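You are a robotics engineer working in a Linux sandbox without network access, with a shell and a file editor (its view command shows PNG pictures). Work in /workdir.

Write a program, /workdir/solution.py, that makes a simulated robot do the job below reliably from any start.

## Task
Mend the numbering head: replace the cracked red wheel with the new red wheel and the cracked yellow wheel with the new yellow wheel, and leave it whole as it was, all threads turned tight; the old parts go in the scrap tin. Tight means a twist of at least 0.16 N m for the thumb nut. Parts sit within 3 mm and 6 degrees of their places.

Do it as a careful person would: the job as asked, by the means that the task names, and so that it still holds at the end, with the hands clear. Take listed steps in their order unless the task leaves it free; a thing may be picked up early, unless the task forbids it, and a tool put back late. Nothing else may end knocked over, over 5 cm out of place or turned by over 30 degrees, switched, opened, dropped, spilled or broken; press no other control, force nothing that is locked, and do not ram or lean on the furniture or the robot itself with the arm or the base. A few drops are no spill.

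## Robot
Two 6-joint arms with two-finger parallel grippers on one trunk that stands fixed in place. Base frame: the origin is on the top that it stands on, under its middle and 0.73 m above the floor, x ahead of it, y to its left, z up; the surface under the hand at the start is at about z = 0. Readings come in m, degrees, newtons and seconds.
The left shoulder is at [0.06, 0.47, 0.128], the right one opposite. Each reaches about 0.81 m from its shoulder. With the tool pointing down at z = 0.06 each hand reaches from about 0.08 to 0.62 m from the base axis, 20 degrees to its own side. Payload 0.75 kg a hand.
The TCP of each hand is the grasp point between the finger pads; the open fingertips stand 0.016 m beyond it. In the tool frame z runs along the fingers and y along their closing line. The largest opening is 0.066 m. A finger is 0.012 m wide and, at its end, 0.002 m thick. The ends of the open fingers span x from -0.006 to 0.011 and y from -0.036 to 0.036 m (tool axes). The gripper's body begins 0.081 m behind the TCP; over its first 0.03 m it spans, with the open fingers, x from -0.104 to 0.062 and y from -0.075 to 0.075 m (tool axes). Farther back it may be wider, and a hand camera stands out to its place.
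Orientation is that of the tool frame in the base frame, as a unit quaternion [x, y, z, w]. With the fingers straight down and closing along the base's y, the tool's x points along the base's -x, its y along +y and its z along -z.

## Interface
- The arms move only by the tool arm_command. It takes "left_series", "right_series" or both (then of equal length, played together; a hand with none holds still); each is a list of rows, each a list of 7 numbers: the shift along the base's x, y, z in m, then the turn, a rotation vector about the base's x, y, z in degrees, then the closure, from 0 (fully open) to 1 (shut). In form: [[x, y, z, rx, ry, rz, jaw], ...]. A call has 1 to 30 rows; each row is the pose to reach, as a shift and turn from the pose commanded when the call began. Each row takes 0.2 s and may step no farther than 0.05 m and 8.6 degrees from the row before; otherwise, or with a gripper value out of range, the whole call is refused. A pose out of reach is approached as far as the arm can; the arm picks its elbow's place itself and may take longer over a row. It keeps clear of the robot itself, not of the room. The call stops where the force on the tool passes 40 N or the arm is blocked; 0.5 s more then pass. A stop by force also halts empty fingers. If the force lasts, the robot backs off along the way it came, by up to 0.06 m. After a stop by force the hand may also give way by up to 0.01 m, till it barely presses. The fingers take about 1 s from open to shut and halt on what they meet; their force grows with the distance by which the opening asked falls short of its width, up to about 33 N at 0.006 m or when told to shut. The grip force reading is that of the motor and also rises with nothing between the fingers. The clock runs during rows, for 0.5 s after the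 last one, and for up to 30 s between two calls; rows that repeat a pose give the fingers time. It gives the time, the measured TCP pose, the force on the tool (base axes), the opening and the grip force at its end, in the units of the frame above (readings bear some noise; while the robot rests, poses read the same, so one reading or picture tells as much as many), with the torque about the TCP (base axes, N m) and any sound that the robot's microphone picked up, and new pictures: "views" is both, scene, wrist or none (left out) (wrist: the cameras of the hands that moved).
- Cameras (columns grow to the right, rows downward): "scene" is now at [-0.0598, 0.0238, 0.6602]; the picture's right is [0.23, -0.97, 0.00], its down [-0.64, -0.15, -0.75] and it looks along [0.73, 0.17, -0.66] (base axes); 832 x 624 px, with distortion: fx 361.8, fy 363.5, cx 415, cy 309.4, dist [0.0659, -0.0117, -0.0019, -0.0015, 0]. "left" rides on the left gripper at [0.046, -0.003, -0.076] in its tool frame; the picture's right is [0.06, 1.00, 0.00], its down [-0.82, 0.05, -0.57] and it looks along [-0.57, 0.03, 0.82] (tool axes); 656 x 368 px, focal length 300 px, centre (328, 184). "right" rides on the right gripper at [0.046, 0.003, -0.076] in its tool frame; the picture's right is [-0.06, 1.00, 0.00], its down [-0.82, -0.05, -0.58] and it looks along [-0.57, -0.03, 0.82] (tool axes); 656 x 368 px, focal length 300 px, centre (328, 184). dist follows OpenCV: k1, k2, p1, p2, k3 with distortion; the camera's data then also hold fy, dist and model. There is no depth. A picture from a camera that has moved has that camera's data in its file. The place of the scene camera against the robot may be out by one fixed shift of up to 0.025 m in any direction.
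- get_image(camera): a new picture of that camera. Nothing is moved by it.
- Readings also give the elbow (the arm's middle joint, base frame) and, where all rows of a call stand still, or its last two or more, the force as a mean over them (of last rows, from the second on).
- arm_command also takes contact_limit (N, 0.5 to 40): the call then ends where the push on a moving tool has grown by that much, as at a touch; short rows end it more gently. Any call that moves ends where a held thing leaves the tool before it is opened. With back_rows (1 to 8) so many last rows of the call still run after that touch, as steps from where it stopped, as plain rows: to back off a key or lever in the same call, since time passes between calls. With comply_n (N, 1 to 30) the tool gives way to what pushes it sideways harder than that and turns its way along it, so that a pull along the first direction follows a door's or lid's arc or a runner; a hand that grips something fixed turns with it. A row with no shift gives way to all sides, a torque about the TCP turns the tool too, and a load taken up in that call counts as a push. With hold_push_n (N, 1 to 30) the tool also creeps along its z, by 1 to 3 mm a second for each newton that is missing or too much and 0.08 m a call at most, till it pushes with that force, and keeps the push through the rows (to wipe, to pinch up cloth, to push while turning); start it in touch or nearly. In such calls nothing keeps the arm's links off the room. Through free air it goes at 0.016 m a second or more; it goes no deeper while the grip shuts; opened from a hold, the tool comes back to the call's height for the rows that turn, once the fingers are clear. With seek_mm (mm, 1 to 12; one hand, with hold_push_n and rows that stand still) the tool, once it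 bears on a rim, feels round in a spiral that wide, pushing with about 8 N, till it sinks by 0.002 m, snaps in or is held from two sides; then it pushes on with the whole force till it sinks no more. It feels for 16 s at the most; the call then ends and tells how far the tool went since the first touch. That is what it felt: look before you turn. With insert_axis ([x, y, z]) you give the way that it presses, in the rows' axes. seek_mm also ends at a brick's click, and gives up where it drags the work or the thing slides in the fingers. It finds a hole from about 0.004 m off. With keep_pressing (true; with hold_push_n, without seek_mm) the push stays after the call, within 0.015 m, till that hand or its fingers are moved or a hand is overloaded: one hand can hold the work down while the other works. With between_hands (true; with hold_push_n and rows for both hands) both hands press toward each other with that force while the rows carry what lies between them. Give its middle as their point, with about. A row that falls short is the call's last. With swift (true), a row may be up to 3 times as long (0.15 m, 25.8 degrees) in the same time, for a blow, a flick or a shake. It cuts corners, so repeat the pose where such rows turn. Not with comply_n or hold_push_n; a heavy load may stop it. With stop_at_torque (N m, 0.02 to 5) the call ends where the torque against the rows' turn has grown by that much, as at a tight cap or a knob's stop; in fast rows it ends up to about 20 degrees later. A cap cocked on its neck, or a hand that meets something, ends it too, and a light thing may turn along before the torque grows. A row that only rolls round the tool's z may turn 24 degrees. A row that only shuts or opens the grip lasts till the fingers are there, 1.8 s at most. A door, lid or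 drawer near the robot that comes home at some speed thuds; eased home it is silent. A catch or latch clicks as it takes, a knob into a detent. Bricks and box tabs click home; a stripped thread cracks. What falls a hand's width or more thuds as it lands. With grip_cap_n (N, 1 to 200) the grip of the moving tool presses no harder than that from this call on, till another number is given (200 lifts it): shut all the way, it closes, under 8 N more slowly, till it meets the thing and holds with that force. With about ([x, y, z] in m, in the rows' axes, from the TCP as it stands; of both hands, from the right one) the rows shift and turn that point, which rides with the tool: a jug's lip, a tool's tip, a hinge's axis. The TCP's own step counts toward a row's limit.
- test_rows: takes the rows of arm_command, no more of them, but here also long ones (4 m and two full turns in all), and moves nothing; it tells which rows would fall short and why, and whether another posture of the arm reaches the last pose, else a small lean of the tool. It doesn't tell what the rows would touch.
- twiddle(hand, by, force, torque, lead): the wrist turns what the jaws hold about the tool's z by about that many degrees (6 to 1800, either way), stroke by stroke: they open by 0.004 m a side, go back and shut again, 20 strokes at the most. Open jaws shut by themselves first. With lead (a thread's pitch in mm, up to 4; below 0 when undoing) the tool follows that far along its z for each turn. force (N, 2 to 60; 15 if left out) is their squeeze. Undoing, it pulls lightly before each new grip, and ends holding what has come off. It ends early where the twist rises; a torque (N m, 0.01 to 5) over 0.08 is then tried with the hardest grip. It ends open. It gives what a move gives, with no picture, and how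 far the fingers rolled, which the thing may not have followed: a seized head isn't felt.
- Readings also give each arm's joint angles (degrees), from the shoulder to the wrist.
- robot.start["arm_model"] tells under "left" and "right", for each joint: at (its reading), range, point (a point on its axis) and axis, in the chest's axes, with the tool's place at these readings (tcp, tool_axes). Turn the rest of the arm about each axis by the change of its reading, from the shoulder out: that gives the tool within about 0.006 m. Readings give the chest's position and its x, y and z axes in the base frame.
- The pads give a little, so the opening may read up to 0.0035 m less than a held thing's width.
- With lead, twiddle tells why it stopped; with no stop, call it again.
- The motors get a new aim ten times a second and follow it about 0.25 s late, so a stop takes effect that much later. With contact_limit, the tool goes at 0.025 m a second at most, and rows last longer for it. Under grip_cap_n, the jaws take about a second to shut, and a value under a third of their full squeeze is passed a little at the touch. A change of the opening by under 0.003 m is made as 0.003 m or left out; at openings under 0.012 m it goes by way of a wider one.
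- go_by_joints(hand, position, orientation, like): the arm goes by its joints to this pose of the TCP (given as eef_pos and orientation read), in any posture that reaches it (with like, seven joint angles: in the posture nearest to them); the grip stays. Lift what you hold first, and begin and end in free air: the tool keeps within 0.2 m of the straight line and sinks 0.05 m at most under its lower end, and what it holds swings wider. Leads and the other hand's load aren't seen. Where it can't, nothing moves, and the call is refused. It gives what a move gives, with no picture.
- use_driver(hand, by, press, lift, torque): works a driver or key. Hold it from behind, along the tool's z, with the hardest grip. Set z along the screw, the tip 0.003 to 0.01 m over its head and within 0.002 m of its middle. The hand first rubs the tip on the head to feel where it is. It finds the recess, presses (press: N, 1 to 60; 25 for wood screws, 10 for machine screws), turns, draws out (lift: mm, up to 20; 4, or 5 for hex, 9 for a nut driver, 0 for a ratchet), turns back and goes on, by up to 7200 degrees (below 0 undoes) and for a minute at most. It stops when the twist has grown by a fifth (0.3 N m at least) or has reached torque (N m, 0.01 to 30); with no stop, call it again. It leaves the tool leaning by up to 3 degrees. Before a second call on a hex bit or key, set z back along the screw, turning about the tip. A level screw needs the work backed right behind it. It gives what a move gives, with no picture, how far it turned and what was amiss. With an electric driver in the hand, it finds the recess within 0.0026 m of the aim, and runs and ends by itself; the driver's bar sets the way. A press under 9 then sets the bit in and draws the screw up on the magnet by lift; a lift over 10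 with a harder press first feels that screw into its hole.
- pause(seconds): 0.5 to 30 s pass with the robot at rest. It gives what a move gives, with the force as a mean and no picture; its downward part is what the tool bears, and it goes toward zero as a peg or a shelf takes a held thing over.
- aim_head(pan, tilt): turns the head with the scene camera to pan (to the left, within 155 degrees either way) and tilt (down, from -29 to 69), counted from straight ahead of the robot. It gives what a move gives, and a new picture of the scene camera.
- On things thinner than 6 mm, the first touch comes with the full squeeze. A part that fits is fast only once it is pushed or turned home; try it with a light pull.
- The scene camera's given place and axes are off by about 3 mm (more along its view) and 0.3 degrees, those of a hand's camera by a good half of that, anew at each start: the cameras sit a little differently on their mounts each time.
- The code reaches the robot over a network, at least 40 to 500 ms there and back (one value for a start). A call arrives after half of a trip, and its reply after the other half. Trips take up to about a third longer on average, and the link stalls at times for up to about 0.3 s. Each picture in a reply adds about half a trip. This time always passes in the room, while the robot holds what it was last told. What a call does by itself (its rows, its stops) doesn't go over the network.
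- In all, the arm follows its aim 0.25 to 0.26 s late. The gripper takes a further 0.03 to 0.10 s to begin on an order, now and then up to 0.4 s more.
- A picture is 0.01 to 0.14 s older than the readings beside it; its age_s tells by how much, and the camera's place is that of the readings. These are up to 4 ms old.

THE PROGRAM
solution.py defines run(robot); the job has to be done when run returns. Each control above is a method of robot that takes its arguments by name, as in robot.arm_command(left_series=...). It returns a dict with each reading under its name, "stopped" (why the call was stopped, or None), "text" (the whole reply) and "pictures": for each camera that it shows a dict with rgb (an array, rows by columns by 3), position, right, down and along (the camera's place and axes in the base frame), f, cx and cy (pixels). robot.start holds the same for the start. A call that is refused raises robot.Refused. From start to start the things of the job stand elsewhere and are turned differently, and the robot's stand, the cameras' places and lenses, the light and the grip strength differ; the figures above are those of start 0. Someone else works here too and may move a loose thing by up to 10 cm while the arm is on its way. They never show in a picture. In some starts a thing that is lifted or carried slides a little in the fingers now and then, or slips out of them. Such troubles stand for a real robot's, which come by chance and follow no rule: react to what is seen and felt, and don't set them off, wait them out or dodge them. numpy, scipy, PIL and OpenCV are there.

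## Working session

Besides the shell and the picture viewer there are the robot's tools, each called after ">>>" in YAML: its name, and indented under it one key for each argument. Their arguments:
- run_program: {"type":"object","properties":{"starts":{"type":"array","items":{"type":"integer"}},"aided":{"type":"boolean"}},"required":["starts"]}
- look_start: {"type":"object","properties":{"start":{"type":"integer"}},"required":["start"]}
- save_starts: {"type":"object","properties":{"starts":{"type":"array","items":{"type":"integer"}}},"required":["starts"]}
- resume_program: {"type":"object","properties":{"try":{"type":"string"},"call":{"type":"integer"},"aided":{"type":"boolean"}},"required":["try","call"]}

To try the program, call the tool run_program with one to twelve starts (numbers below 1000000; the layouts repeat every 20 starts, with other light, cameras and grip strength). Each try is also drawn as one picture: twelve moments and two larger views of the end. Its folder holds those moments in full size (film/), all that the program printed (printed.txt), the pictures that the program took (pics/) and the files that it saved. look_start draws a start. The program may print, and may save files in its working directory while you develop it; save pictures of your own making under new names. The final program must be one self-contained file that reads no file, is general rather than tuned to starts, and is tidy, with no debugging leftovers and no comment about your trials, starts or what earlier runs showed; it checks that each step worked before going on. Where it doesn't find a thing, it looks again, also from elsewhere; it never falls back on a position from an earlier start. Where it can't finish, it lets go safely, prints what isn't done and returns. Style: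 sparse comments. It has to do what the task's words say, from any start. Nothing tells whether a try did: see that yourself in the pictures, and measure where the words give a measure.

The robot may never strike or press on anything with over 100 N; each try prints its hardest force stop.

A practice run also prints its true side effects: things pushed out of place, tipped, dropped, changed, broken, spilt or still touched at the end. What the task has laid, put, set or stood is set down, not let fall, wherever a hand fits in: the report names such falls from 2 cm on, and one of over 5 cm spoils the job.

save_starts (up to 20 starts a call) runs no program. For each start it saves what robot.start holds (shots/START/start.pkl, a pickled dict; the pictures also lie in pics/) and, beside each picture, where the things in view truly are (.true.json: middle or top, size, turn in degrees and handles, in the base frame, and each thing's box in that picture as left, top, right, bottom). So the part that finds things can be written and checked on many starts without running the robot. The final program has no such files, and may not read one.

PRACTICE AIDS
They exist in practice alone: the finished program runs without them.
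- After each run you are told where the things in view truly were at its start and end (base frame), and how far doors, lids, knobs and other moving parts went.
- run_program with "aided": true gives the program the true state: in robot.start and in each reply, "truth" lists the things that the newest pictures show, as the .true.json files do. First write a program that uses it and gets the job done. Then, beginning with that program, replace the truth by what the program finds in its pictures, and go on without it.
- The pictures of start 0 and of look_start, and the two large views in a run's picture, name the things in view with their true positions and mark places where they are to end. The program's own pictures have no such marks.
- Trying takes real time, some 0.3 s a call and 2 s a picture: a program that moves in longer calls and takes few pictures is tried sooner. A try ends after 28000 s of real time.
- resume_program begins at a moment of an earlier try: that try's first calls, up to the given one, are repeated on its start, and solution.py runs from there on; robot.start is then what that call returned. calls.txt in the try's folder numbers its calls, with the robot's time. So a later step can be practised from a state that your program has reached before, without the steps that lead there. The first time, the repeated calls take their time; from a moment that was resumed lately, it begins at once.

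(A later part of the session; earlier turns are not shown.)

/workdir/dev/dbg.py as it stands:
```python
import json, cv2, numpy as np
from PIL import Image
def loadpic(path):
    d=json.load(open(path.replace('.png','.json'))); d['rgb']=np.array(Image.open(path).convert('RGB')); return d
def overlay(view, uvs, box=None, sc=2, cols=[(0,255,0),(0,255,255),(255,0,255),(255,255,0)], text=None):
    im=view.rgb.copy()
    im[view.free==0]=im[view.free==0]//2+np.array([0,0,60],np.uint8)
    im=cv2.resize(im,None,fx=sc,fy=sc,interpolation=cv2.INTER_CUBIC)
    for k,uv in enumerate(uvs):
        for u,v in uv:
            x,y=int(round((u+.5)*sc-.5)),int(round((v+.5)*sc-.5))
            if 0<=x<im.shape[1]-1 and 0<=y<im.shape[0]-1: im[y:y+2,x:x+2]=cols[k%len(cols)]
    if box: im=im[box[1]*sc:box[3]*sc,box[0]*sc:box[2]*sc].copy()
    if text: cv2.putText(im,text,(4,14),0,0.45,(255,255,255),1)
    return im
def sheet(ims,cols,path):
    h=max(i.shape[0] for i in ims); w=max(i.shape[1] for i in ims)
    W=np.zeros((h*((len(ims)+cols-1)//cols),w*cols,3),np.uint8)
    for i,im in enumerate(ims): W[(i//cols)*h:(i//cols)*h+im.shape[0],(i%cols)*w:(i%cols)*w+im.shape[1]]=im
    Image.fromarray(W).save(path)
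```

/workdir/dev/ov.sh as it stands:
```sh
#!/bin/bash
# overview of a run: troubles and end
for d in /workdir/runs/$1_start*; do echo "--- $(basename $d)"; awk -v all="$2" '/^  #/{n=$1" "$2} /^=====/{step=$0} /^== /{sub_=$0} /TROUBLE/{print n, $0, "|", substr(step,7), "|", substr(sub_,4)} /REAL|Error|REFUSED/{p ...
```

>>> run_program:
  starts: [0,9,10,11,12,13,14,15,16,17,18,19]
  aided: true

```text
start 0: the program ran to its end; ended at 1270 s after 856 calls; force stops 0; side effects: none; picture: runs/016_start0/film.png
truly, at the start (base frame, m): white wheel middle [0.35, 0.026, 0.047], turned -95.0 degrees; red wheel middle [0.379, 0.148, 0.018], turned -86.0 degrees; blue wheel middle [0.35, 0.026, 0.073], turned -95.0 degrees; yellow wheel middle [0.493, 0.319, 0.018], turned 40.0 degrees; end plate middle [0.35, 0.019, 0.098], turned -95.0 degrees; thumb nut middle [0.35, 0.026, 0.111], turned -95.0 degrees; cracked red wheel middle [0.35, 0.026, 0.06], turned -95.0 degrees; cracked yellow wheel middle [0.35, 0.026, 0.086], turned -95.0 degrees; scrap tin top [0.386, -0.185, 0.015], turned -95.0 degrees; scrap tin middle [0.386, -0.185, 0.022], turned -95.0 degrees; service block middle [0.35, 0.026, 0.063], turned -95.0 degrees; grey baize board middle [0.35, 0.026, 0.005], turned -95.0 degrees; leaflet middle [0.594, -0.156, 0.131], turned -91.0 degrees; sleeve heat sealer bar middle [0.628, 0.228, 0.096], turned to -0.0 degrees (shut 0.0, open 24.0); sleeve heat sealer middle [0.617, 0.229, 0.038], turned -95.0 degrees; library seal press lever middle [0.339, 0.484, 0.132], turned to -0.0 degrees (shut 0.0, open 26.0)
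truly, at the end (base frame, m): white wheel middle [0.353, 0.023, 0.047], turned -95.0 degrees; red wheel middle [0.353, 0.023, 0.06], turned -94.0 degrees; blue wheel middle [0.353, 0.024, 0.073], turned -95.0 degrees; yellow wheel middle [0.353, 0.024, 0.086], turned -95.0 degrees; end plate middle [0.353, 0.016, 0.098], turned -95.0 degrees; thumb nut middle [0.353, 0.024, 0.111], turned 113.0 degrees; cracked red wheel middle [0.392, -0.155, 0.028], turned -114.0 degrees; cracked yellow wheel middle [0.39, -0.194, 0.022], turned -149.0 degrees; scrap tin top [0.388, -0.187, 0.015], turned -95.0 degrees; library seal press lever middle [0.339, 0.484, 0.132], turned to -0.0 degrees (shut 0.0, open 26.0); library seal press seal die middle [0.366, 0.482, 0.058], slid to -0.0 (shut 0.0, open 0.016); library seal press middle [0.366, 0.482, 0.05], turned -95.0 degrees; numbering press knob middle [0.26, -0.663, 0.075], turned to -0.0 degrees (shut 0.0, open 18.0); hole punch lever middle [0.361, 0.673, 0.075], turned to -0.0 degrees (shut 0.0, open 20.0); postage printer print key middle [0.543, -0.477, 0.13], slid to -0.0 (shut 0.0, open 0.003); numbering press middle [0.263, -0.664, 0.043], turned -95.0 degrees
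truly, parts that move: sleeve heat sealer bar turns from 0 (shut) to 24 (open) degrees: -0 at the start, -0 to -0 on the way, -0 at the end; library seal press lever turns from 0 (shut) to 26 (open) degrees: -0 at the start, -0 to -0 on the way, -0 at the end; library seal press seal die slides from 0 (shut) to 16 (open) mm: -0 at the start, -0 to -0 on the way, -0 at the end; postage printer print key slides from 0 (shut) to 3 (open) mm: -0 at the start, -0 to -0 on the way, -0 at the end; coin counting bank zero key slides from 0 (shut) to 3 (open) mm: -0 at the start, -0 to -0 on the way, -0 at the end; numbering press knob turns from 0 (shut) to 18 (open) degrees: -0 at the start, -0 to -0 on the way, -0 at the end; hole punch lever turns from 0 (shut) to 20 (open) degrees: -0 at the start, -0 to -0 on the way, -0 at the end; coin counting bank lid turns from 0 (shut) to 100 (open) degrees: -0 at the start, -0 to -0 on the way, -0 at the end

start 9: the program ran to its end; ended at 759 s after 607 calls; force stops 0; side effects: none; picture: runs/016_start9/film.png
truly, at the start (base frame, m): white wheel middle [0.321, 0.125, 0.039], turned -87.0 degrees; red wheel middle [0.27, 0.317, 0.009], turned 49.0 degrees; blue wheel middle [0.321, 0.125, 0.067], turned -87.0 degrees; yellow wheel middle [0.373, 0.459, 0.009], turned -100.0 degrees; end plate middle [0.322, 0.117, 0.092], turned -87.0 degrees; thumb nut middle [0.321, 0.125, 0.106], turned -87.0 degrees; cracked red wheel middle [0.321, 0.125, 0.053], turned -87.0 degrees; cracked yellow wheel middle [0.321, 0.125, 0.08], turned -87.0 degrees; scrap tin top [0.384, -0.071, 0.006], turned -87.0 degrees; scrap tin middle [0.384, -0.071, 0.012], turned -87.0 degrees; sleeve heat sealer bar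 middle [0.567, 0.365, 0.087], turned to -0.0 degrees (shut 0.0, open 24.0); service block middle [0.321, 0.125, 0.056], turned -87.0 degrees; leaflet middle [0.592, -0.022, 0.129], turned -87.0 degrees; grey baize board middle [0.321, 0.125, -0.004], turned -87.0 degrees; sleeve heat sealer middle [0.556, 0.364, 0.029], turned -87.0 degrees; library seal press lever middle [0.244, 0.577, 0.123], turned to -0.0 degrees (shut 0.0, open 26.0)
truly, at the end (base frame, m): white wheel middle [0.321, 0.125, 0.039], turned -87.0 degrees; red wheel middle [0.321, 0.125, 0.053], turned -87.0 degrees; blue wheel middle [0.322, 0.125, 0.067], turned -87.0 degrees; yellow wheel middle [0.322, 0.125, 0.08], turned -87.0 degrees; end plate middle [0.322, 0.117, 0.092], turned -87.0 degrees; thumb nut middle [0.322, 0.125, 0.106], turned -86.0 degrees; cracked red wheel middle [0.386, -0.053, 0.013], turned -178.0 degrees; cracked yellow wheel middle [0.393, -0.106, 0.013], turned -172.0 degrees; scrap tin top [0.384, -0.071, 0.006], turned -87.0 degrees; library seal press lever middle [0.244, 0.577, 0.123], turned to -0.0 degrees (shut 0.0, open 26.0); numbering press knob middle [0.331, -0.57, 0.066], turned to -0.0 degrees (shut 0.0, open 18.0); library seal press seal die middle [0.271, 0.578, 0.049], slid to -0.0 (shut 0.0, open 0.016); library seal press middle [0.271, 0.578, 0.041], turned -87.0 degrees; numbering press middle [0.335, -0.57, 0.034], turned -87.0 degrees; coin counting bank zero key middle [0.478, 0.645, 0.071], slid to -0.0 (shut 0.0, open 0.003); sleeve heat sealer bar middle [0.567, 0.365, 0.087], turned to -0.0 degrees (shut 0.0, open 24.0)
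truly, parts that move: sleeve heat sealer bar turns from 0 (shut) to 24 (open) degrees: -0 at the start, -0 to -0 on the way, -0 at the end; library seal press lever turns from 0 (shut) to 26 (open) degrees: -0 at the start, -0 to -0 on the way, -0 at the end; library seal press seal die slides from 0 (shut) to 16 (open) mm: -0 at the start, -0 to -0 on the way, -0 at the end; coin counting bank zero key slides from 0 (shut) to 3 (open) mm: -0 at the start, -0 to -0 on the way, -0 at the end; hole punch lever turns from 0 (shut) to 20 (open) degrees: -0 at the start, -0 to -0 on the way, -0 at the end; postage printer print key slides from 0 (shut) to 3 (open) mm: -0 at the start, -0 to -0 on the way, -0 at the end; numbering press knob turns from 0 (shut) to 18 (open) degrees: -0 at the start, -0 to -0 on the way, -0 at the end

start 10: the program ran to its end; ended at 930 s after 615 calls; force stops 0; side effects: none; picture: runs/016_start10/film.png
truly, at the start (base frame, m): white wheel middle [0.307, 0.072, 0.041], turned -87.0 degrees; red wheel middle [0.327, 0.188, 0.012], turned -106.0 degrees; blue wheel middle [0.307, 0.072, 0.067], turned -87.0 degrees; yellow wheel middle [0.345, 0.4, 0.012], turned -107.0 degrees; end plate middle [0.307, 0.064, 0.091], turned -87.0 degrees; thumb nut middle [0.307, 0.072, 0.104], turned -87.0 degrees; cracked red wheel middle [0.307, 0.072, 0.054], turned -87.0 degrees; cracked yellow wheel middle [0.307, 0.072, 0.08], turned -87.0 degrees; scrap tin top [0.371, -0.134, 0.01], turned -87.0 degrees; postage printer print key middle [0.565, -0.401, 0.124], slid to -0.0 (shut 0.0, open 0.003); numbering press knob middle [0.309, -0.624, 0.069], turned to -0.0 degrees (shut 0.0, open 18.0); service block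 middle [0.307, 0.072, 0.057], turned -87.0 degrees; grey baize board middle [0.307, 0.072, 0.0], turned -87.0 degrees; postage printer middle [0.578, -0.401, 0.057], turned -87.0 degrees; numbering press middle [0.313, -0.623, 0.037], turned -87.0 degrees; postcard bundle middle [0.612, -0.625, 0.049], turned -106.0 degrees
truly, at the end (base frame, m): white wheel middle [0.308, 0.072, 0.041], turned -83.0 degrees; red wheel middle [0.308, 0.071, 0.054], turned -87.0 degrees; blue wheel middle [0.308, 0.072, 0.067], turned -87.0 degrees; yellow wheel middle [0.308, 0.072, 0.08], turned -87.0 degrees; end plate middle [0.308, 0.064, 0.091], turned -87.0 degrees; thumb nut middle [0.308, 0.072, 0.104], turned -147.0 degrees; cracked red wheel middle [0.37, -0.096, 0.017], turned -177.0 degrees; cracked yellow wheel middle [0.373, -0.156, 0.017], turned -177.0 degrees; scrap tin top [0.371, -0.135, 0.01], turned -87.0 degrees; library seal press lever middle [0.236, 0.528, 0.127], turned to -0.0 degrees (shut 0.0, open 26.0); library seal press seal die middle [0.263, 0.528, 0.053], slid to -0.0 (shut 0.0, open 0.016); numbering press knob middle [0.309, -0.624, 0.069], turned to -0.0 degrees (shut 0.0, open 18.0); library seal press middle [0.263, 0.528, 0.044], turned -89.0 degrees; coin counting bank zero key middle [0.47, 0.59, 0.074], slid to -0.0 (shut 0.0, open 0.003); numbering press middle [0.313, -0.623, 0.037], turned -87.0 degrees; postage printer print key middle [0.565, -0.401, 0.124], slid to -0.0 (shut 0.0, open 0.003)
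truly, parts that move: postage printer print key slides from 0 (shut) to 3 (open) mm: -0 at the start, -0 to -0 on the way, -0 at the end; numbering press knob turns from 0 (shut) to 18 (open) degrees: -0 at the start, -0 to -0 on the way, -0 at the end; library seal press lever turns from 0 (shut) to 26 (open) degrees: -0 at the start, -0 to -0 on the way, -0 at the end; library seal press seal die slides from 0 (shut) to 16 (open) mm: -0 at the start, -0 to -0 on the way, -0 at the end; coin counting bank zero key slides from 0 (shut) to 3 (open) mm: -0 at the start, -0 to -0 on the way, -0 at the end; sleeve heat sealer bar turns from 0 (shut) to 24 (open) degrees: -0 at the start, -0 to -0 on the way, -0 at the end; hole punch lever turns from 0 (shut) to 20 (open) degrees: -0 at the start, -0 to -0 on the way, -0 at the end

start 11: the program ran to its end; ended at 718 s after 608 calls; force stops 0; side effects: none; picture: runs/016_start11/film.png
truly, at the start (base frame, m): white wheel middle [0.333, 0.077, 0.047], turned -94.0 degrees; red wheel middle [0.445, 0.157, 0.018], turned -36.0 degrees; blue wheel middle [0.333, 0.077, 0.074], turned -94.0 degrees; yellow wheel middle [0.473, 0.354, 0.018], turned 32.0 degrees; end plate middle [0.332, 0.069, 0.099], turned -94.0 degrees; thumb nut middle [0.333, 0.077, 0.113], turned -94.0 degrees; cracked red wheel middle [0.333, 0.077, 0.061], turned -94.0 degrees; cracked yellow wheel middle [0.333, 0.077, 0.088], turned -94.0 degrees; scrap tin top [0.37, -0.127, 0.015], turned -94.0 degrees; scrap tin middle [0.37, -0.127, 0.023], turned -94.0 degrees; service block middle [0.333, 0.077, 0.063], turned -94.0 degrees; grey baize board middle [0.333, 0.077, 0.005], turned -94.0 degrees; leaflet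 middle [0.577, -0.091, 0.138], turned -94.0 degrees; sleeve heat sealer bar middle [0.608, 0.283, 0.096], turned to -0.0 degrees (shut 0.0, open 24.0); sleeve heat sealer middle [0.597, 0.283, 0.038], turned -94.0 degrees; library seal press lever middle [0.315, 0.534, 0.132], turned to -0.0 degrees (shut 0.0, open 26.0)
truly, at the end (base frame, m): white wheel middle [0.328, 0.074, 0.047], turned -102.0 degrees; red wheel middle [0.327, 0.074, 0.061], turned -101.0 degrees; blue wheel middle [0.327, 0.074, 0.074], turned -101.0 degrees; yellow wheel middle [0.327, 0.074, 0.088], turned -101.0 degrees; end plate middle [0.326, 0.066, 0.099], turned -101.0 degrees; thumb nut middle [0.327, 0.074, 0.113], turned -153.0 degrees; cracked red wheel middle [0.37, -0.103, 0.022], turned -148.0 degrees; cracked yellow wheel middle [0.368, -0.154, 0.022], turned 103.0 degrees; scrap tin top [0.37, -0.127, 0.015], turned -94.0 degrees; library seal press lever middle [0.315, 0.534, 0.132], turned to -0.0 degrees (shut 0.0, open 26.0); library seal press seal die middle [0.342, 0.532, 0.059], slid to -0.0 (shut 0.0, open 0.016); numbering press knob middle [0.253, -0.614, 0.075], turned to -0.0 degrees (shut 0.0, open 18.0); library seal press middle [0.342, 0.532, 0.05], turned -94.0 degrees; postage printer print key middle [0.533, -0.424, 0.13], slid to -0.0 (shut 0.0, open 0.003); numbering press middle [0.256, -0.614, 0.043], turned -94.0 degrees; coin counting bank zero key middle [0.556, 0.572, 0.08], slid to -0.0 (shut 0.0, open 0.003)
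truly, parts that move: sleeve heat sealer bar turns from 0 (shut) to 24 (open) degrees: -0 at the start, -0 to -0 on the way, -0 at the end; library seal press lever turns from 0 (shut) to 26 (open) degrees: -0 at the start, -0 to -0 on the way, -0 at the end; library seal press seal die slides from 0 (shut) to 16 (open) mm: -0 at the start, -0 to -0 on the way, -0 at the end; postage printer print key slides from 0 (shut) to 3 (open) mm: -0 at the start, -0 to -0 on the way, -0 at the end; hole punch lever turns from 0 (shut) to 20 (open) degrees: -0 at the start, -0 to -0 on the way, -0 at the end; hole punch punch pin slides from 0 (shut) to 14 (open) mm: -0 at the start, -0 to -0 on the way, -0 at the end; numbering press knob turns from 0 (shut) to 18 (open) degrees: -0 at the start, -0 to -0 on the way, -0 at the end; coin counting bank zero key slides from 0 (shut) to 3 (open) mm: -0 at the start, -0 to -0 on the way, -0 at the end

start 12: the program ran to its end; ended at 735 s after 606 calls; force stops 0; side effects: none; picture: runs/016_start12/film.png
truly, at the start (base frame, m): white wheel middle [0.336, 0.127, 0.046], turned -92.0 degrees; red wheel middle [0.364, 0.254, 0.016], turned -92.0 degrees; blue wheel middle [0.336, 0.127, 0.074], turned -92.0 degrees; yellow wheel middle [0.368, 0.46, 0.013], turned -14.0 degrees; end plate middle [0.336, 0.119, 0.1], turned -92.0 degrees; thumb nut middle [0.336, 0.127, 0.113], turned -92.0 degrees; cracked red wheel middle [0.336, 0.127, 0.06], turned -92.0 degrees; cracked yellow wheel middle [0.336, 0.127, 0.088], turned -92.0 degrees; scrap tin top [0.382, -0.071, 0.014], turned -92.0 degrees; scrap tin middle [0.382, -0.071, 0.021], turned -92.0 degrees; sleeve heat sealer bar middle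 [0.605, 0.34, 0.094], turned to -0.0 degrees (shut 0.0, open 24.0); leaflet middle [0.584, -0.034, 0.134], turned -92.0 degrees; sleeve heat sealer middle [0.594, 0.341, 0.036], turned -92.0 degrees; library seal press lever middle [0.305, 0.584, 0.13], turned to -0.0 degrees (shut 0.0, open 26.0); service block middle [0.336, 0.127, 0.063], turned -92.0 degrees; grey baize board middle [0.336, 0.127, 0.003], turned -92.0 degrees
truly, at the end (base frame, m): white wheel middle [0.335, 0.126, 0.046], turned -94.0 degrees; red wheel middle [0.335, 0.126, 0.06], turned -94.0 degrees; blue wheel middle [0.335, 0.126, 0.074], turned -94.0 degrees; yellow wheel middle [0.336, 0.126, 0.088], turned -94.0 degrees; end plate middle [0.335, 0.118, 0.1], turned -94.0 degrees; thumb nut middle [0.335, 0.126, 0.113], turned 136.0 degrees; cracked red wheel middle [0.385, -0.047, 0.021], turned -72.0 degrees; cracked yellow wheel middle [0.376, -0.101, 0.021], turned 141.0 degrees; scrap tin top [0.382, -0.071, 0.014], turned -92.0 degrees; library seal press lever middle [0.305, 0.584, 0.13], turned to -0.0 degrees (shut 0.0, open 26.0); numbering press knob middle [0.276, -0.566, 0.073], turned to -0.0 degrees (shut 0.0, open 18.0); library seal press seal die middle [0.332, 0.583, 0.056], slid to -0.0 (shut 0.0, open 0.016); library seal press middle [0.332, 0.583, 0.048], turned -92.0 degrees; numbering press middle [0.279, -0.566, 0.041], turned -92.0 degrees; postage printer print key middle [0.551, -0.368, 0.128], slid to -0.0 (shut 0.0, open 0.003); coin counting bank zero key middle [0.545, 0.628, 0.078], slid to -0.0 (shut 0.0, open 0.003)
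truly, parts that move: sleeve heat sealer bar turns from 0 (shut) to 24 (open) degrees: -0 at the start, -0 to -0 on the way, -0 at the end; library seal press lever turns from 0 (shut) to 26 (open) degrees: -0 at the start, -0 to -0 on the way, -0 at the end; library seal press seal die slides from 0 (shut) to 16 (open) mm: -0 at the start, -0 to -0 on the way, -0 at the end; postage printer print key slides from 0 (shut) to 3 (open) mm: -0 at the start, -0 to -0 on the way, -0 at the end; coin counting bank zero key slides from 0 (shut) to 3 (open) mm: -0 at the start, -0 to -0 on the way, -0 at the end; hole punch lever turns from 0 (shut) to 20 (open) degrees: -0 at the start, -0 to -0 on the way, -0 at the end; numbering press knob turns from 0 (shut) to 18 (open) degrees: -0 at the start, -0 to -0 on the way, -0 at the end

start 13: the program ran to its end; ended at 368 s after 251 calls; force stops 0; side effects: head blue is still touched; head cracked yellow is still touched; picture: runs/016_start13/film.png
truly, at the start (base frame, m): white wheel middle [0.317, 0.157, 0.042], turned -88.0 degrees; red wheel middle [0.393, 0.311, 0.014], turned -150.0 degrees; blue wheel middle [0.317, 0.157, 0.069], turned -88.0 degrees; yellow wheel middle [0.357, 0.49, 0.011], turned 141.0 degrees; end plate middle [0.317, 0.15, 0.093], turned -88.0 degrees; thumb nut middle [0.317, 0.157, 0.106], turned -88.0 degrees; cracked red wheel middle [0.317, 0.157, 0.055], turned -88.0 degrees; cracked yellow wheel middle [0.317, 0.157, 0.082], turned -88.0 degrees; scrap tin top [0.376, -0.035, 0.011], turned -88.0 degrees; scrap tin middle [0.376, -0.035, 0.018], turned -88.0 degrees; service block middle [0.317, 0.157, 0.058], turned -88.0 degrees; grey baize board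 middle [0.317, 0.157, 0.002], turned -88.0 degrees; leaflet middle [0.563, 0.024, 0.121], turned -88.0 degrees; sleeve heat sealer bar middle [0.568, 0.392, 0.093], turned to -0.0 degrees (shut 0.0, open 24.0); library seal press lever middle [0.249, 0.61, 0.129], turned to -0.0 degrees (shut 0.0, open 26.0); sleeve heat sealer middle [0.557, 0.392, 0.034], turned -88.0 degrees
truly, at the end (base frame, m): white wheel middle [0.315, 0.157, 0.042], turned -89.0 degrees; red wheel middle [0.393, 0.311, 0.014], turned -151.0 degrees; blue wheel middle [0.398, 0.405, 0.014], turned -42.0 degrees; yellow wheel middle [0.357, 0.491, 0.011], turned 141.0 degrees; end plate middle [0.307, 0.372, 0.012], turned -61.0 degrees; thumb nut middle [0.299, 0.284, 0.015], turned -63.0 degrees; cracked red wheel middle [0.315, 0.157, 0.056], turned -89.0 degrees; cracked yellow wheel middle [0.398, 0.405, 0.027], turned -42.0 degrees; scrap tin top [0.376, -0.035, 0.011], turned -88.0 degrees; sleeve heat sealer middle [0.557, 0.392, 0.034], turned -88.0 degrees; sleeve heat sealer bar middle [0.568, 0.392, 0.093], turned to -0.0 degrees (shut 0.0, open 24.0); numbering press knob middle [0.314, -0.538, 0.071], turned to -0.0 degrees (shut 0.0, open 18.0); library seal press middle [0.276, 0.611, 0.046], turned -88.0 degrees; library seal press seal die middle [0.276, 0.611, 0.055], slid to -0.0 (shut 0.0, open 0.016); grey baize board middle [0.317, 0.157, 0.002], turned -88.0 degrees; service block middle [0.315, 0.157, 0.058], turned -89.0 degrees
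truly, parts that move: sleeve heat sealer bar turns from 0 (shut) to 24 (open) degrees: -0 at the start, -0 to -0 on the way, -0 at the end; library seal press lever turns from 0 (shut) to 26 (open) degrees: -0 at the start, -0 to -0 on the way, -0 at the end; library seal press seal die slides from 0 (shut) to 16 (open) mm: -0 at the start, -0 to -0 on the way, -0 at the end; numbering press knob turns from 0 (shut) to 18 (open) degrees: -0 at the start, -0 to -0 on the way, -0 at the end; coin counting bank zero key slides from 0 (shut) to 3 (open) mm: -0 at the start, -0 to -0 on the way, -0 at the end; postage printer print key slides from 0 (shut) to 3 (open) mm: -0 at the start, -0 to -0 on the way, -0 at the end
Stopped, as something is in the way of the left hand. Not done: take off the cracked yellow wheel, scrap the cracked yellow wheel, take off the blue wheel, take off the cracked red wheel, scrap the cracked red wheel, put on the red wheel, put on the blue wheel, put on the yellow wheel, put on the end plate, tighten the thumb nut.
')
                           ^^^^^^^^^^^^^^^^^^^^^^^^^^^^
RuntimeError: budget

start 14: the program ran to its end; ended at 644 s after 499 calls; force stops 0; side effects: none; picture: runs/016_start14/film.png
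truly, at the start (base frame, m): white wheel middle [0.31, 0.087, 0.042], turned -86.0 degrees; red wheel middle [0.3, 0.263, 0.013], turned -105.0 degrees; blue wheel middle [0.31, 0.087, 0.069], turned -86.0 degrees; yellow wheel middle [0.36, 0.373, 0.013], turned 104.0 degrees; end plate middle [0.31, 0.079, 0.093], turned -86.0 degrees; thumb nut middle [0.31, 0.087, 0.106], turned -86.0 degrees; cracked red wheel middle [0.31, 0.087, 0.055], turned -86.0 degrees; cracked yellow wheel middle [0.31, 0.087, 0.082], turned -86.0 degrees; scrap tin top [0.374, -0.112, 0.01], turned -86.0 degrees; postage printer print key middle [0.578, -0.381, 0.125], slid to -0.0 (shut 0.0, open 0.003); numbering press knob middle [0.327, -0.609, 0.069], turned to -0.0 degrees (shut 0.0, open 18.0); service block middle [0.31, 0.087, 0.058], turned -86.0 degrees; grey baize board middle [0.31, 0.087, 0.0], turned -86.0 degrees; numbering press middle [0.33, -0.608, 0.037], turned -86.0 degrees; postage printer middle [0.59, -0.38, 0.057], turned -86.0 degrees; postcard bundle middle [0.629, -0.603, 0.049], turned -105.0 degrees
truly, at the end (base frame, m): white wheel middle [0.301, 0.086, 0.042], turned -93.0 degrees; red wheel middle [0.301, 0.085, 0.055], turned -92.0 degrees; blue wheel middle [0.3, 0.265, 0.013], turned -76.0 degrees; yellow wheel middle [0.361, 0.308, 0.013], turned -90.0 degrees; end plate middle [0.386, 0.208, 0.011], turned -73.0 degrees; thumb nut middle [0.223, 0.199, 0.014], turned -90.0 degrees; cracked red wheel middle [0.374, -0.09, 0.017], turned -176.0 degrees; cracked yellow wheel middle [0.375, -0.143, 0.017], turned -104.0 degrees; scrap tin top [0.374, -0.112, 0.01], turned -86.0 degrees; library seal press lever middle [0.228, 0.537, 0.127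], turned to -0.0 degrees (shut 0.0, open 26.0); library seal press seal die middle [0.255, 0.539, 0.053], slid to -0.0 (shut 0.0, open 0.016); numbering press knob middle [0.327, -0.609, 0.069], turned to -0.0 degrees (shut 0.0, open 18.0); library seal press middle [0.255, 0.539, 0.044], turned -86.0 degrees; coin counting bank zero key middle [0.462, 0.608, 0.074], slid to -0.0 (shut 0.0, open 0.003); numbering press middle [0.33, -0.608, 0.037], turned -86.0 degrees; hole punch lever middle [0.22, 0.727, 0.069], turned to -0.0 degrees (shut 0.0, open 20.0)
truly, parts that move: postage printer print key slides from 0 (shut) to 3 (open) mm: -0 at the start, -0 to -0 on the way, -0 at the end; numbering press knob turns from 0 (shut) to 18 (open) degrees: -0 at the start, -0 to -0 on the way, -0 at the end; library seal press lever turns from 0 (shut) to 26 (open) degrees: -0 at the start, -0 to -0 on the way, -0 at the end; library seal press seal die slides from 0 (shut) to 16 (open) mm: -0 at the start, -0 to -0 on the way, -0 at the end; coin counting bank zero key slides from 0 (shut) to 3 (open) mm: -0 at the start, -0 to -0 on the way, -0 at the end; hole punch lever turns from 0 (shut) to 20 (open) degrees: -0 at the start, -0 to -0 on the way, -0 at the end; sleeve heat sealer bar turns from 0 (shut) to 24 (open) degrees: -0 at the start, -0 to -0 on the way, -0 at the end
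Stopped, as something is in the way of the left hand. Not done: put on the yellow wheel, put on the end plate, tighten the thumb nut.

start 15: the program ran to its end; ended at 207 s after 174 calls; force stops 0; side effects: none; picture: runs/016_start15/film.png
truly, at the start (base frame, m): white wheel middle [0.317, 0.171, 0.036], turned -89.0 degrees; red wheel middle [0.373, 0.278, 0.008], turned 26.0 degrees; blue wheel middle [0.317, 0.171, 0.063], turned -89.0 degrees; yellow wheel middle [0.437, 0.427, 0.008], turned -167.0 degrees; end plate middle [0.317, 0.163, 0.087], turned -89.0 degrees; thumb nut middle [0.317, 0.171, 0.1], turned -89.0 degrees; cracked red wheel middle [0.317, 0.171, 0.049], turned -89.0 degrees; cracked yellow wheel middle [0.317, 0.171, 0.076], turned -89.0 degrees; scrap tin top [0.371, -0.028, 0.006], turned -89.0 degrees; numbering press knob middle [0.297, -0.525, 0.065], turned to -0.0 degrees (shut 0.0, open 18.0); numbering press middle [0.3, -0.525, 0.033], turned -89.0 degrees; postage printer print key middle [0.56, -0.311, 0.12], slid to -0.0 (shut 0.0, open 0.003); postcard bundle middle [0.599, -0.535, 0.045], turned -108.0 degrees; postcard bundle middle [0.588, -0.525, 0.023], turned -82.0 degrees; postcard bundle middle [0.593, -0.53, 0.001], turned -99.0 degrees; postage printer middle [0.572, -0.311, 0.053], turned -89.0 degrees
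truly, at the end (base frame, m): white wheel middle [0.316, 0.171, 0.037], turned -89.0 degrees; red wheel middle [0.373, 0.278, 0.008], turned 26.0 degrees; blue wheel middle [0.316, 0.171, 0.063], turned -89.0 degrees; yellow wheel middle [0.437, 0.426, 0.008], turned -167.0 degrees; end plate middle [0.343, 0.359, 0.006], turned -56.0 degrees; thumb nut middle [0.281, 0.302, 0.009], turned -16.0 degrees; cracked red wheel middle [0.316, 0.171, 0.05], turned -89.0 degrees; cracked yellow wheel middle [0.316, 0.171, 0.076], turned -89.0 degrees; scrap tin top [0.371, -0.028, 0.006], turned -89.0 degrees; numbering press knob middle [0.297, -0.525, 0.065], turned to -0.0 degrees (shut 0.0, open 18.0); library seal press lever middle [0.259, 0.625, 0.123], turned to -0.0 degrees (shut 0.0, open 26.0); numbering press middle [0.3, -0.525, 0.033], turned -89.0 degrees; library seal press seal die middle [0.287, 0.625, 0.049], slid to -0.0 (shut 0.0, open 0.016); library seal press middle [0.287, 0.625, 0.04], turned -89.0 degrees; postage printer print key middle [0.56, -0.311, 0.12], slid to -0.0 (shut 0.0, open 0.003); sleeve heat sealer bar middle [0.573, 0.399, 0.086], turned to -0.0 degrees (shut 0.0, open 24.0)
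truly, parts that move: numbering press knob turns from 0 (shut) to 18 (open) degrees: -0 at the start, -0 to -0 on the way, -0 at the end; postage printer print key slides from 0 (shut) to 3 (open) mm: -0 at the start, -0 to -0 on the way, -0 at the end; library seal press lever turns from 0 (shut) to 26 (open) degrees: -0 at the start, -0 to -0 on the way, -0 at the end; library seal press seal die slides from 0 (shut) to 16 (open) mm: -0 at the start, -0 to -0 on the way, -0 at the end; sleeve heat sealer bar turns from 0 (shut) to 24 (open) degrees: -0 at the start, -0 to -0 on the way, -0 at the end
Stopped, as the end plate is not on the shaft. Not done: take off the end plate, take off the cracked yellow wheel, scrap the cracked yellow wheel, take off the blue wheel, take off the cracked red wheel, scrap the cracked red wheel, put on the red wheel, put on the blue wheel, put on the yellow wheel, put on the end plate, tighten the thumb nut.

start 16: the program ran to its end; ended at 643 s after 541 calls; force stops 0; side effects: none; picture: runs/016_start16/film.png
truly, at the start (base frame, m): white wheel middle [0.357, 0.169, 0.043], turned -97.0 degrees; red wheel middle [0.378, 0.329, 0.015], turned -177.0 degrees; blue wheel middle [0.357, 0.169, 0.07], turned -97.0 degrees; yellow wheel middle [0.395, 0.43, 0.015], turned 136.0 degrees; end plate middle [0.356, 0.161, 0.095], turned -97.0 degrees; thumb nut middle [0.357, 0.169, 0.108], turned -97.0 degrees; cracked red wheel middle [0.357, 0.169, 0.057], turned -97.0 degrees; cracked yellow wheel middle [0.357, 0.169, 0.083], turned -97.0 degrees; scrap tin top [0.387, -0.043, 0.012], turned -97.0 degrees; scrap tin middle [0.387, -0.043, 0.02], turned -97.0 degrees; service block middle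 [0.357, 0.169, 0.059], turned -97.0 degrees; grey baize board middle [0.357, 0.169, 0.002], turned -97.0 degrees; library seal press lever middle [0.361, 0.627, 0.129], turned to -0.0 degrees (shut 0.0, open 26.0); leaflet middle [0.585, -0.057, 0.122], turned -99.0 degrees; library seal press seal die middle [0.388, 0.624, 0.055], slid to -0.0 (shut 0.0, open 0.016); sleeve heat sealer bar middle [0.642, 0.362, 0.092], turned to -0.0 degrees (shut 0.0, open 24.0)
truly, at the end (base frame, m): white wheel middle [0.353, 0.168, 0.043], turned -100.0 degrees; red wheel middle [0.353, 0.168, 0.057], turned -101.0 degrees; blue wheel middle [0.353, 0.168, 0.07], turned -100.0 degrees; yellow wheel middle [0.353, 0.168, 0.083], turned -100.0 degrees; end plate middle [0.352, 0.16, 0.095], turned -100.0 degrees; thumb nut middle [0.353, 0.168, 0.108], turned 33.0 degrees; cracked red wheel middle [0.392, -0.012, 0.019], turned -79.0 degrees; cracked yellow wheel middle [0.381, -0.081, 0.019], turned 137.0 degrees; scrap tin top [0.387, -0.043, 0.012], turned -97.0 degrees; numbering press knob middle [0.245, -0.517, 0.071], turned to -0.0 degrees (shut 0.0, open 18.0); library seal press lever middle [0.361, 0.627, 0.129], turned to -0.0 degrees (shut 0.0, open 26.0); numbering press middle [0.248, -0.518, 0.039], turned -97.0 degrees; library seal press seal die middle [0.388, 0.624, 0.055], slid to -0.0 (shut 0.0, open 0.016); postage printer print key middle [0.534, -0.341, 0.126], slid to -0.0 (shut 0.0, open 0.003); library seal press middle [0.388, 0.624, 0.046], turned -97.0 degrees; postcard bundle middle [0.543, -0.568, 0.051], turned -116.0 degrees
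truly, parts that move: library seal press lever turns from 0 (shut) to 26 (open) degrees: -0 at the start, -0 to -0 on the way, -0 at the end; library seal press seal die slides from 0 (shut) to 16 (open) mm: -0 at the start, -0 to -0 on the way, -0 at the end; sleeve heat sealer bar turns from 0 (shut) to 24 (open) degrees: -0 at the start, -0 to -0 on the way, -0 at the end; postage printer print key slides from 0 (shut) to 3 (open) mm: -0 at the start, -0 to -0 on the way, -0 at the end; numbering press knob turns from 0 (shut) to 18 (open) degrees: -0 at the start, -0 to -0 on the way, -0 at the end

start 17: the program ran to its end; ended at 693 s after 617 calls; force stops 0; side effects: head nut is still touched; picture: runs/016_start17/film.png
truly, at the start (base frame, m): white wheel middle [0.322, 0.069, 0.041], turned -88.0 degrees; red wheel middle [0.389, 0.271, 0.012], turned 78.0 degrees; blue wheel middle [0.322, 0.069, 0.067], turned -88.0 degrees; yellow wheel middle [0.363, 0.341, 0.012], turned -10.0 degrees; end plate middle [0.322, 0.062, 0.092], turned -88.0 degrees; thumb nut middle [0.322, 0.069, 0.105], turned -88.0 degrees; cracked red wheel middle [0.322, 0.069, 0.054], turned -88.0 degrees; cracked yellow wheel middle [0.322, 0.069, 0.081], turned -88.0 degrees; scrap tin top [0.382, -0.139, 0.009], turned -88.0 degrees; postage printer print key middle [0.574, -0.408, 0.123], slid to -0.0 (shut 0.0, open 0.003); sleeve heat sealer bar middle [0.574, 0.303, 0.089], turned to -0.0 degrees (shut 0.0, open 24.0); numbering press knob middle [0.315, -0.626, 0.068], turned to -0.0 degrees (shut 0.0, open 18.0); sleeve heat sealer middle [0.563, 0.302, 0.031], turned -88.0 degrees; postage printer middle [0.586, -0.407, 0.056], turned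 -88.0 degrees; service block middle [0.322, 0.069, 0.057], turned -88.0 degrees; numbering press middle [0.319, -0.626, 0.036], turned -88.0 degrees
truly, at the end (base frame, m): white wheel middle [0.241, 0.036, 0.012], turned -161.0 degrees; red wheel middle [0.322, 0.067, 0.041], turned -88.0 degrees; blue wheel middle [0.322, 0.068, 0.054], turned -85.0 degrees; yellow wheel middle [0.322, 0.068, 0.067], turned -85.0 degrees; end plate middle [0.322, 0.06, 0.079], turned -88.0 degrees; thumb nut middle [0.315, 0.206, 0.012], turned -157.0 degrees; cracked red wheel middle [0.385, -0.114, 0.016], turned -178.0 degrees; cracked yellow wheel middle [0.386, -0.168, 0.016], turned -176.0 degrees; scrap tin top [0.382, -0.139, 0.009], turned -88.0 degrees; service block middle [0.322, 0.068, 0.057], turned -88.0 degrees; grey baize board middle [0.322, 0.068, -0.001], turned -88.0 degrees; sleeve heat sealer middle [0.563, 0.302, 0.031], turned -88.0 degrees; numbering press knob middle [0.315, -0.626, 0.068], turned to -0.0 degrees (shut 0.0, open 18.0); sleeve heat sealer bar middle [0.574, 0.303, 0.089], turned to -0.0 degrees (shut 0.0, open 24.0); library seal press middle [0.283, 0.524, 0.043], turned -88.0 degrees; library seal press seal die middle [0.283, 0.524, 0.052], slid to -0.0 (shut 0.0, open 0.016)
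truly, parts that move: postage printer print key slides from 0 (shut) to 3 (open) mm: -0 at the start, -0 to -0 on the way, -0 at the end; sleeve heat sealer bar turns from 0 (shut) to 24 (open) degrees: -0 at the start, -0 to -0 on the way, -0 at the end; numbering press knob turns from 0 (shut) to 18 (open) degrees: -0 at the start, -0 to -0 on the way, -0 at the end; library seal press lever turns from 0 (shut) to 26 (open) degrees: -0 at the start, -0 to -0 on the way, -0 at the end; library seal press seal die slides from 0 (shut) to 16 (open) mm: -0 at the start, -0 to -0 on the way, -0 at the end; coin counting bank zero key slides from 0 (shut) to 3 (open) mm: -0 at the start, -0 to -0 on the way, -0 at the end; hole punch lever turns from 0 (shut) to 20 (open) degrees: -0 at the start, -0 to -0 on the way, -0 at the end
Stopped, as something is in the way of the thumb nut. Not done: tighten the thumb nut.
')
                           ^^^^^^^^^^^^^^^^^^^^^^^^^^^^
RuntimeError: budget

start 18: the program ran to its end; ended at 84 s after 64 calls; force stops 0; side effects: none; picture: runs/016_start18/film.png
truly, at the start (base frame, m): white wheel middle [0.305, 0.015, 0.046], turned -87.0 degrees; red wheel middle [0.378, 0.2, 0.017], turned 35.0 degrees; blue wheel middle [0.305, 0.015, 0.073], turned -87.0 degrees; yellow wheel middle [0.396, 0.33, 0.017], turned 26.0 degrees; end plate middle [0.306, 0.008, 0.098], turned -87.0 degrees; thumb nut middle [0.305, 0.015, 0.111], turned -87.0 degrees; cracked red wheel middle [0.305, 0.015, 0.06], turned -87.0 degrees; cracked yellow wheel middle [0.305, 0.015, 0.087], turned -87.0 degrees; scrap tin top [0.369, -0.185, 0.014], turned -87.0 degrees; postage printer print key middle [0.568,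 -0.456, 0.129], slid to -0.0 (shut 0.0, open 0.003); service block middle [0.305, 0.015, 0.063], turned -87.0 degrees; grey baize board middle [0.305, 0.015, 0.005], turned -87.0 degrees; postage printer middle [0.58, -0.455, 0.062], turned -87.0 degrees; numbering press knob middle [0.313, -0.68, 0.074], turned to -0.0 degrees (shut 0.0, open 18.0); sleeve heat sealer bar middle [0.552, 0.254, 0.096], turned to -0.0 degrees (shut 0.0, open 24.0); numbering press middle [0.317, -0.68, 0.042], turned -87.0 degrees
truly, at the end (base frame, m): white wheel middle [0.306, 0.015, 0.046], turned -87.0 degrees; red wheel middle [0.378, 0.2, 0.017], turned 35.0 degrees; blue wheel middle [0.306, 0.015, 0.073], turned -87.0 degrees; yellow wheel middle [0.396, 0.33, 0.017], turned 26.0 degrees; end plate middle [0.306, 0.008, 0.098], turned -87.0 degrees; thumb nut middle [0.306, 0.015, 0.112], turned -132.0 degrees; cracked red wheel middle [0.306, 0.015, 0.06], turned -87.0 degrees; cracked yellow wheel middle [0.306, 0.015, 0.087], turned -87.0 degrees; scrap tin top [0.369, -0.185, 0.014], turned -87.0 degrees; library seal press lever middle [0.23, 0.467, 0.132], turned to -0.0 degrees (shut 0.0, open 26.0); library seal press seal die middle [0.257, 0.468, 0.058], slid to -0.0 (shut 0.0, open 0.016); library seal press middle [0.257, 0.468, 0.049], turned -87.0 degrees; coin counting bank zero key middle [0.464, 0.535, 0.079], slid to -0.0 (shut 0.0, open 0.003); hole punch lever middle [0.224, 0.657, 0.074], turned to -0.0 degrees (shut 0.0, open 20.0); numbering press knob middle [0.313, -0.68, 0.074], turned to -0.0 degrees (shut 0.0, open 18.0); postage printer print key middle [0.568, -0.456, 0.129], slid to -0.0 (shut 0.0, open 0.003)
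truly, parts that move: postage printer print key slides from 0 (shut) to 3 (open) mm: -0 at the start, -0 to -0 on the way, -0 at the end; numbering press knob turns from 0 (shut) to 18 (open) degrees: -0 at the start, -0 to -0 on the way, -0 at the end; sleeve heat sealer bar turns from 0 (shut) to 24 (open) degrees: -0 at the start, -0 to -0 on the way, -0 at the end; library seal press lever turns from 0 (shut) to 26 (open) degrees: -0 at the start, -0 to -0 on the way, -0 at the end; library seal press seal die slides from 0 (shut) to 16 (open) mm: -0 at the start, -0 to -0 on the way, -0 at the end; coin counting bank zero key slides from 0 (shut) to 3 (open) mm: -0 at the start, -0 to -0 on the way, -0 at the end; hole punch lever turns from 0 (shut) to 20 (open) degrees: -0 at the start, -0 to -0 on the way, -0 at the end
Stopped, as the thumb nut is not on the shaft. Not done: take off the thumb nut, take off the end plate, take off the cracked yellow wheel, scrap the cracked yellow wheel, take off the blue wheel, take off the cracked red wheel, scrap the cracked red wheel, put on the red wheel, put on the blue wheel, put on the yellow wheel, put on the end plate, tighten the thumb nut.

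start 19: the program ran to its end; ended at 157 s after 104 calls; force stops 0; side effects: none; picture: runs/016_start19/film.png
truly, at the start (base frame, m): white wheel middle [0.354, 0.112, 0.04], turned -92.0 degrees; red wheel middle [0.477, 0.204, 0.011], turned 4.0 degrees; blue wheel middle [0.354, 0.112, 0.066], turned -92.0 degrees; yellow wheel middle [0.402, 0.431, 0.011], turned -72.0 degrees; end plate middle [0.354, 0.105, 0.09], turned -92.0 degrees; thumb nut middle [0.354, 0.112, 0.103], turned -92.0 degrees; cracked red wheel middle [0.354, 0.112, 0.053], turned -92.0 degrees; cracked yellow wheel middle [0.354, 0.112, 0.079], turned -92.0 degrees; scrap tin top [0.403, -0.091, 0.009], turned -92.0 degrees; scrap tin middle [0.403, -0.091, 0.015], turned -92.0 degrees; service block middle [0.354, 0.112, 0.055], turned -92.0 degrees; grey baize board middle [0.354, 0.112, -0.001], turned -92.0 degrees; library seal press lever middle [0.316, 0.568, 0.126], turned to -0.0 degrees (shut 0.0, open 26.0); sleeve heat sealer bar middle [0.62, 0.33, 0.09], turned to -0.0 degrees (shut 0.0, open 24.0); library seal press seal die middle [0.343, 0.568, 0.052], slid to -0.0 (shut 0.0, open 0.016); sleeve heat sealer middle [0.609, 0.33, 0.031], turned -92.0 degrees
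truly, at the end (base frame, m): white wheel middle [0.354, 0.112, 0.04], turned -92.0 degrees; red wheel middle [0.477, 0.204, 0.011], turned 4.0 degrees; blue wheel middle [0.354, 0.112, 0.066], turned -92.0 degrees; yellow wheel middle [0.402, 0.431, 0.011], turned -72.0 degrees; end plate middle [0.354, 0.104, 0.09], turned -92.0 degrees; thumb nut middle [0.354, 0.112, 0.107], turned 68.0 degrees; cracked red wheel middle [0.354, 0.112, 0.053], turned -92.0 degrees; cracked yellow wheel middle [0.354, 0.112, 0.079], turned -92.0 degrees; scrap tin top [0.403, -0.091, 0.009], turned -92.0 degrees; library seal press lever middle [0.316, 0.568, 0.126], turned to -0.0 degrees (shut 0.0, open 26.0); numbering press knob middle [0.305, -0.582, 0.068], turned to -0.0 degrees (shut 0.0, open 18.0); library seal press seal die middle [0.343, 0.568, 0.052], slid to -0.0 (shut 0.0, open 0.016); library seal press middle [0.343, 0.568, 0.043], turned -92.0 degrees; numbering press middle [0.309, -0.582, 0.036], turned -92.0 degrees; postage printer print key middle [0.577, -0.379, 0.124], slid to -0.0 (shut 0.0, open 0.003); coin counting bank zero key middle [0.555, 0.617, 0.073], slid to -0.0 (shut 0.0, open 0.003)
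truly, parts that move: library seal press lever turns from 0 (shut) to 26 (open) degrees: -0 at the start, -0 to -0 on the way, -0 at the end; sleeve heat sealer bar turns from 0 (shut) to 24 (open) degrees: -0 at the start, -0 to -0 on the way, -0 at the end; library seal press seal die slides from 0 (shut) to 16 (open) mm: -0 at the start, -0 to -0 on the way, -0 at the end; postage printer print key slides from 0 (shut) to 3 (open) mm: -0 at the start, -0 to -0 on the way, -0 at the end; hole punch lever turns from 0 (shut) to 20 (open) degrees: -0 at the start, -0 to -0 on the way, -0 at the end; coin counting bank zero key slides from 0 (shut) to 3 (open) mm: -0 at the start, -0 to -0 on the way, -0 at the end; numbering press knob turns from 0 (shut) to 18 (open) degrees: -0 at the start, -0 to -0 on the way, -0 at the end
Stopped, as the thumb nut is not on the shaft. Not done: take off the thumb nut, take off the end plate, take off the cracked yellow wheel, scrap the cracked yellow wheel, take off the blue wheel, take off the cracked red wheel, scrap the cracked red wheel, put on the red wheel, put on the blue wheel, put on the yellow wheel, put on the end plate, tighten the thumb nut.
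```

```bash
cd /workdir && dev/ov.sh 016 | sed -E 's/TROUBLE //; s/ \| (grasp|bring|put aside)/ | /' | cut -c1-130
```

```text
--- 016_start0
#162 215 the cracked yellow wheel is not where it was | scrap the cracked yellow wheel |  cracked yellow wheel right 54
#271 336 something is in the way of the cracked red wheel | scrap the cracked red wheel | scrap cracked red wheel
#313 389 something is in the way of the cracked red wheel | scrap the cracked red wheel | scrap cracked red wheel
#397 536 the red wheel does not go down the shaft | put on the red wheel |  red wheel
#456 670 the red wheel does not go down the shaft | put on the red wheel |  red wheel
#517 784 the red wheel does not go down the shaft | put on the red wheel |  red wheel
#581 908 the red wheel does not go down the shaft | put on the red wheel |  red wheel
#856 1270 REAL 3058.998 CPU 34.847 09:39:13
--- 016_start10
#615 930 REAL 2190.874 CPU 19.059 09:25:59
--- 016_start11
#190 226 the cracked yellow wheel slipped from the fingers | take off the cracked yellow wheel |  cracked yellow wheel
#329 371 the red wheel slipped from the fingers | put on the red wheel |  red wheel
#608 718 REAL 1958.123 CPU 22.585 09:20:50
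--- 016_start12
#30 44 the thumb nut is not on the shaft | take off the thumb nut |  thumb nut left -113.749
#51 69 the thumb nut is not on the shaft | take off the thumb nut |  thumb nut left -113.987
#88 115 the thumb nut is not on the shaft | take off the thumb nut |  thumb nut left -113.979
#125 160 the thumb nut is not on the shaft | take off the thumb nut |  thumb nut left -114.195
#606 735 REAL 1893.259 CPU 22.968 09:20:56
--- 016_start13
#145 222 the end plate slipped from the fingers | take off the end plate |  end plate left 180
#199 292 something is in the way of the cracked yellow wheel | take off the cracked yellow wheel |  cracked yellow wheel
#206 304 something is in the way of the left hand | take off the cracked yellow wheel |  cracked yellow wheel
#213 314 something is in the way of the left hand | take off the cracked yellow wheel |  cracked yellow wheel
#221 326 something is in the way of the left hand | take off the cracked yellow wheel |  cracked yellow wheel
#228 336 something is in the way of the left hand | take off the cracked yellow wheel |  cracked yellow wheel
#236 347 something is in the way of the left hand | take off the cracked yellow wheel |  cracked yellow wheel
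#243 357 something is in the way of the left hand | take off the cracked yellow wheel |  cracked yellow wheel
#251 368 something is in the way of the left hand | take off the cracked yellow wheel |  cracked yellow wheel
#251 368     if _N['bad'] > BUDGET: raise RuntimeError('budget')
#251 368 RuntimeError: budget
#251 368 REAL 1017.028 CPU 10.626 09:05:09
--- 016_start14
#399 468 the yellow wheel does not sit right | put on the yellow wheel |  yellow wheel
#420 487 the yellow wheel does not sit right | put on the yellow wheel |  yellow wheel left 18
#438 504 the yellow wheel does not sit right | put on the yellow wheel |  yellow wheel left 18
#470 612 the yellow wheel does not go down the shaft | put on the yellow wheel |  yellow wheel left 18
#477 620 something is in the way of the left hand | put on the yellow wheel |  yellow wheel
#499 644 REAL 1917.909 CPU 20.155 09:21:26
--- 016_start15
#133 164 something is in the way of the end plate | take off the end plate |  end plate
#143 176 something is in the way of the end plate | take off the end plate |  end plate
#149 182 the end plate slipped from the fingers | take off the end plate |  end plate
#159 193 the end plate is not on the shaft | take off the end plate |  end plate left 0
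#170 203 the end plate is not on the shaft | take off the end plate |  end plate left 0
#174 207 REAL 619.127 CPU 10.032 08:58:32
--- 016_start16
#541 643 REAL 1748.305 CPU 17.404 09:15:55
--- 016_start17
#398 430 the blue wheel does not sit right | put on the blue wheel |  blue wheel
#515 587 something is in the way of the left hand | tighten the thumb nut |  thumb nut
#542 615 the thumb nut slipped from the fingers | tighten the thumb nut |  thumb nut
#567 638 something is in the way of the left hand | tighten the thumb nut |  thumb nut
#577 649 something is in the way of the thumb nut | tighten the thumb nut |  thumb nut
#587 660 something is in the way of the thumb nut | tighten the thumb nut |  thumb nut
#597 671 something is in the way of the thumb nut | tighten the thumb nut |  thumb nut
#607 682 something is in the way of the thumb nut | tighten the thumb nut |  thumb nut
#617 693 something is in the way of the thumb nut | tighten the thumb nut |  thumb nut
#617 693     if _N['bad'] > BUDGET: raise RuntimeError('budget')
#617 693 RuntimeError: budget
#617 693 REAL 1731.365 CPU 24.161 09:15:55
--- 016_start18
#19 30 the thumb nut is not on the shaft | take off the thumb nut |  thumb nut left -134.089
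#27 39 the thumb nut is not on the shaft | take off the thumb nut |  thumb nut left -134.271
#46 63 the thumb nut is not on the shaft | take off the thumb nut |  thumb nut left -134.566
#53 71 the thumb nut is not on the shaft | take off the thumb nut |  thumb nut left -134.155
#60 79 the thumb nut is not on the shaft | take off the thumb nut |  thumb nut left -134.148
#64 84 REAL 155.245 CPU 10.019 08:49:32
--- 016_start19
#31 52 the thumb nut is not on the shaft | take off the thumb nut |  thumb nut left -113.947
#38 61 the thumb nut is not on the shaft | take off the thumb nut |  thumb nut left -113.35
#59 92 the thumb nut is not on the shaft | take off the thumb nut |  thumb nut left -114.167
#80 122 the thumb nut is not on the shaft | take off the thumb nut |  thumb nut left -113.7
#100 151 the thumb nut is not on the shaft | take off the thumb nut |  thumb nut left -113.683
#104 157 REAL 342.794 CPU 10.773 08:55:09
--- 016_start9
#607 759 REAL 2037.313 CPU 20.188 09:20:55
```

```bash
cd /workdir && for k in 12 18 19; do grep -B3 'TROUBLE the thumb nut is not' runs/016_start$k/log.txt | grep -v 'TROUBLE\|--\|skew' | head -4 | cut -c1-100; done; python dev/vs.py 2 3 230,100,430,280 016_start12 31 016_start18 20 016_start19 32
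```

```text
  see 31 head q0.79 [335.0, 123.0, 7.2, -0.0, -0.0, -93.4]
  see 31 thumb nut q0.82 [334.8, 122.6, 104.8, 0.0, -0.0, -93.9]
  see 52 head q0.78 [334.8, 122.8, 6.8, -0.0, -0.1, -93.3]
  see 52 thumb nut q0.83 [334.6, 122.4, 105.3, -0.0, -0.0, -93.6]
  see 20 head q0.71 [304.9, 9.8, 13.3, -0.3, 0.7, -83.5]
  see 20 thumb nut q0.70 [305.0, 11.0, 108.0, 0.2, -0.1, -83.1]
  see 28 head q0.69 [306.2, 9.9, 13.8, -0.7, 0.6, -83.6]
  see 28 thumb nut q0.69 [305.0, 10.7, 108.3, 0.2, -0.1, -83.3]
  see 32 head q0.77 [350.4, 112.0, 5.4, 0.1, 0.0, -93.1]
  see 32 thumb nut q0.79 [350.7, 111.7, 97.1, 0.1, -0.1, -93.4]
  see 39 head q0.77 [349.9, 111.6, 5.2, 0.3, 0.2, -93.1]
  see 39 thumb nut q0.77 [350.7, 111.8, 97.2, 0.1, -0.1, -93.8]
```

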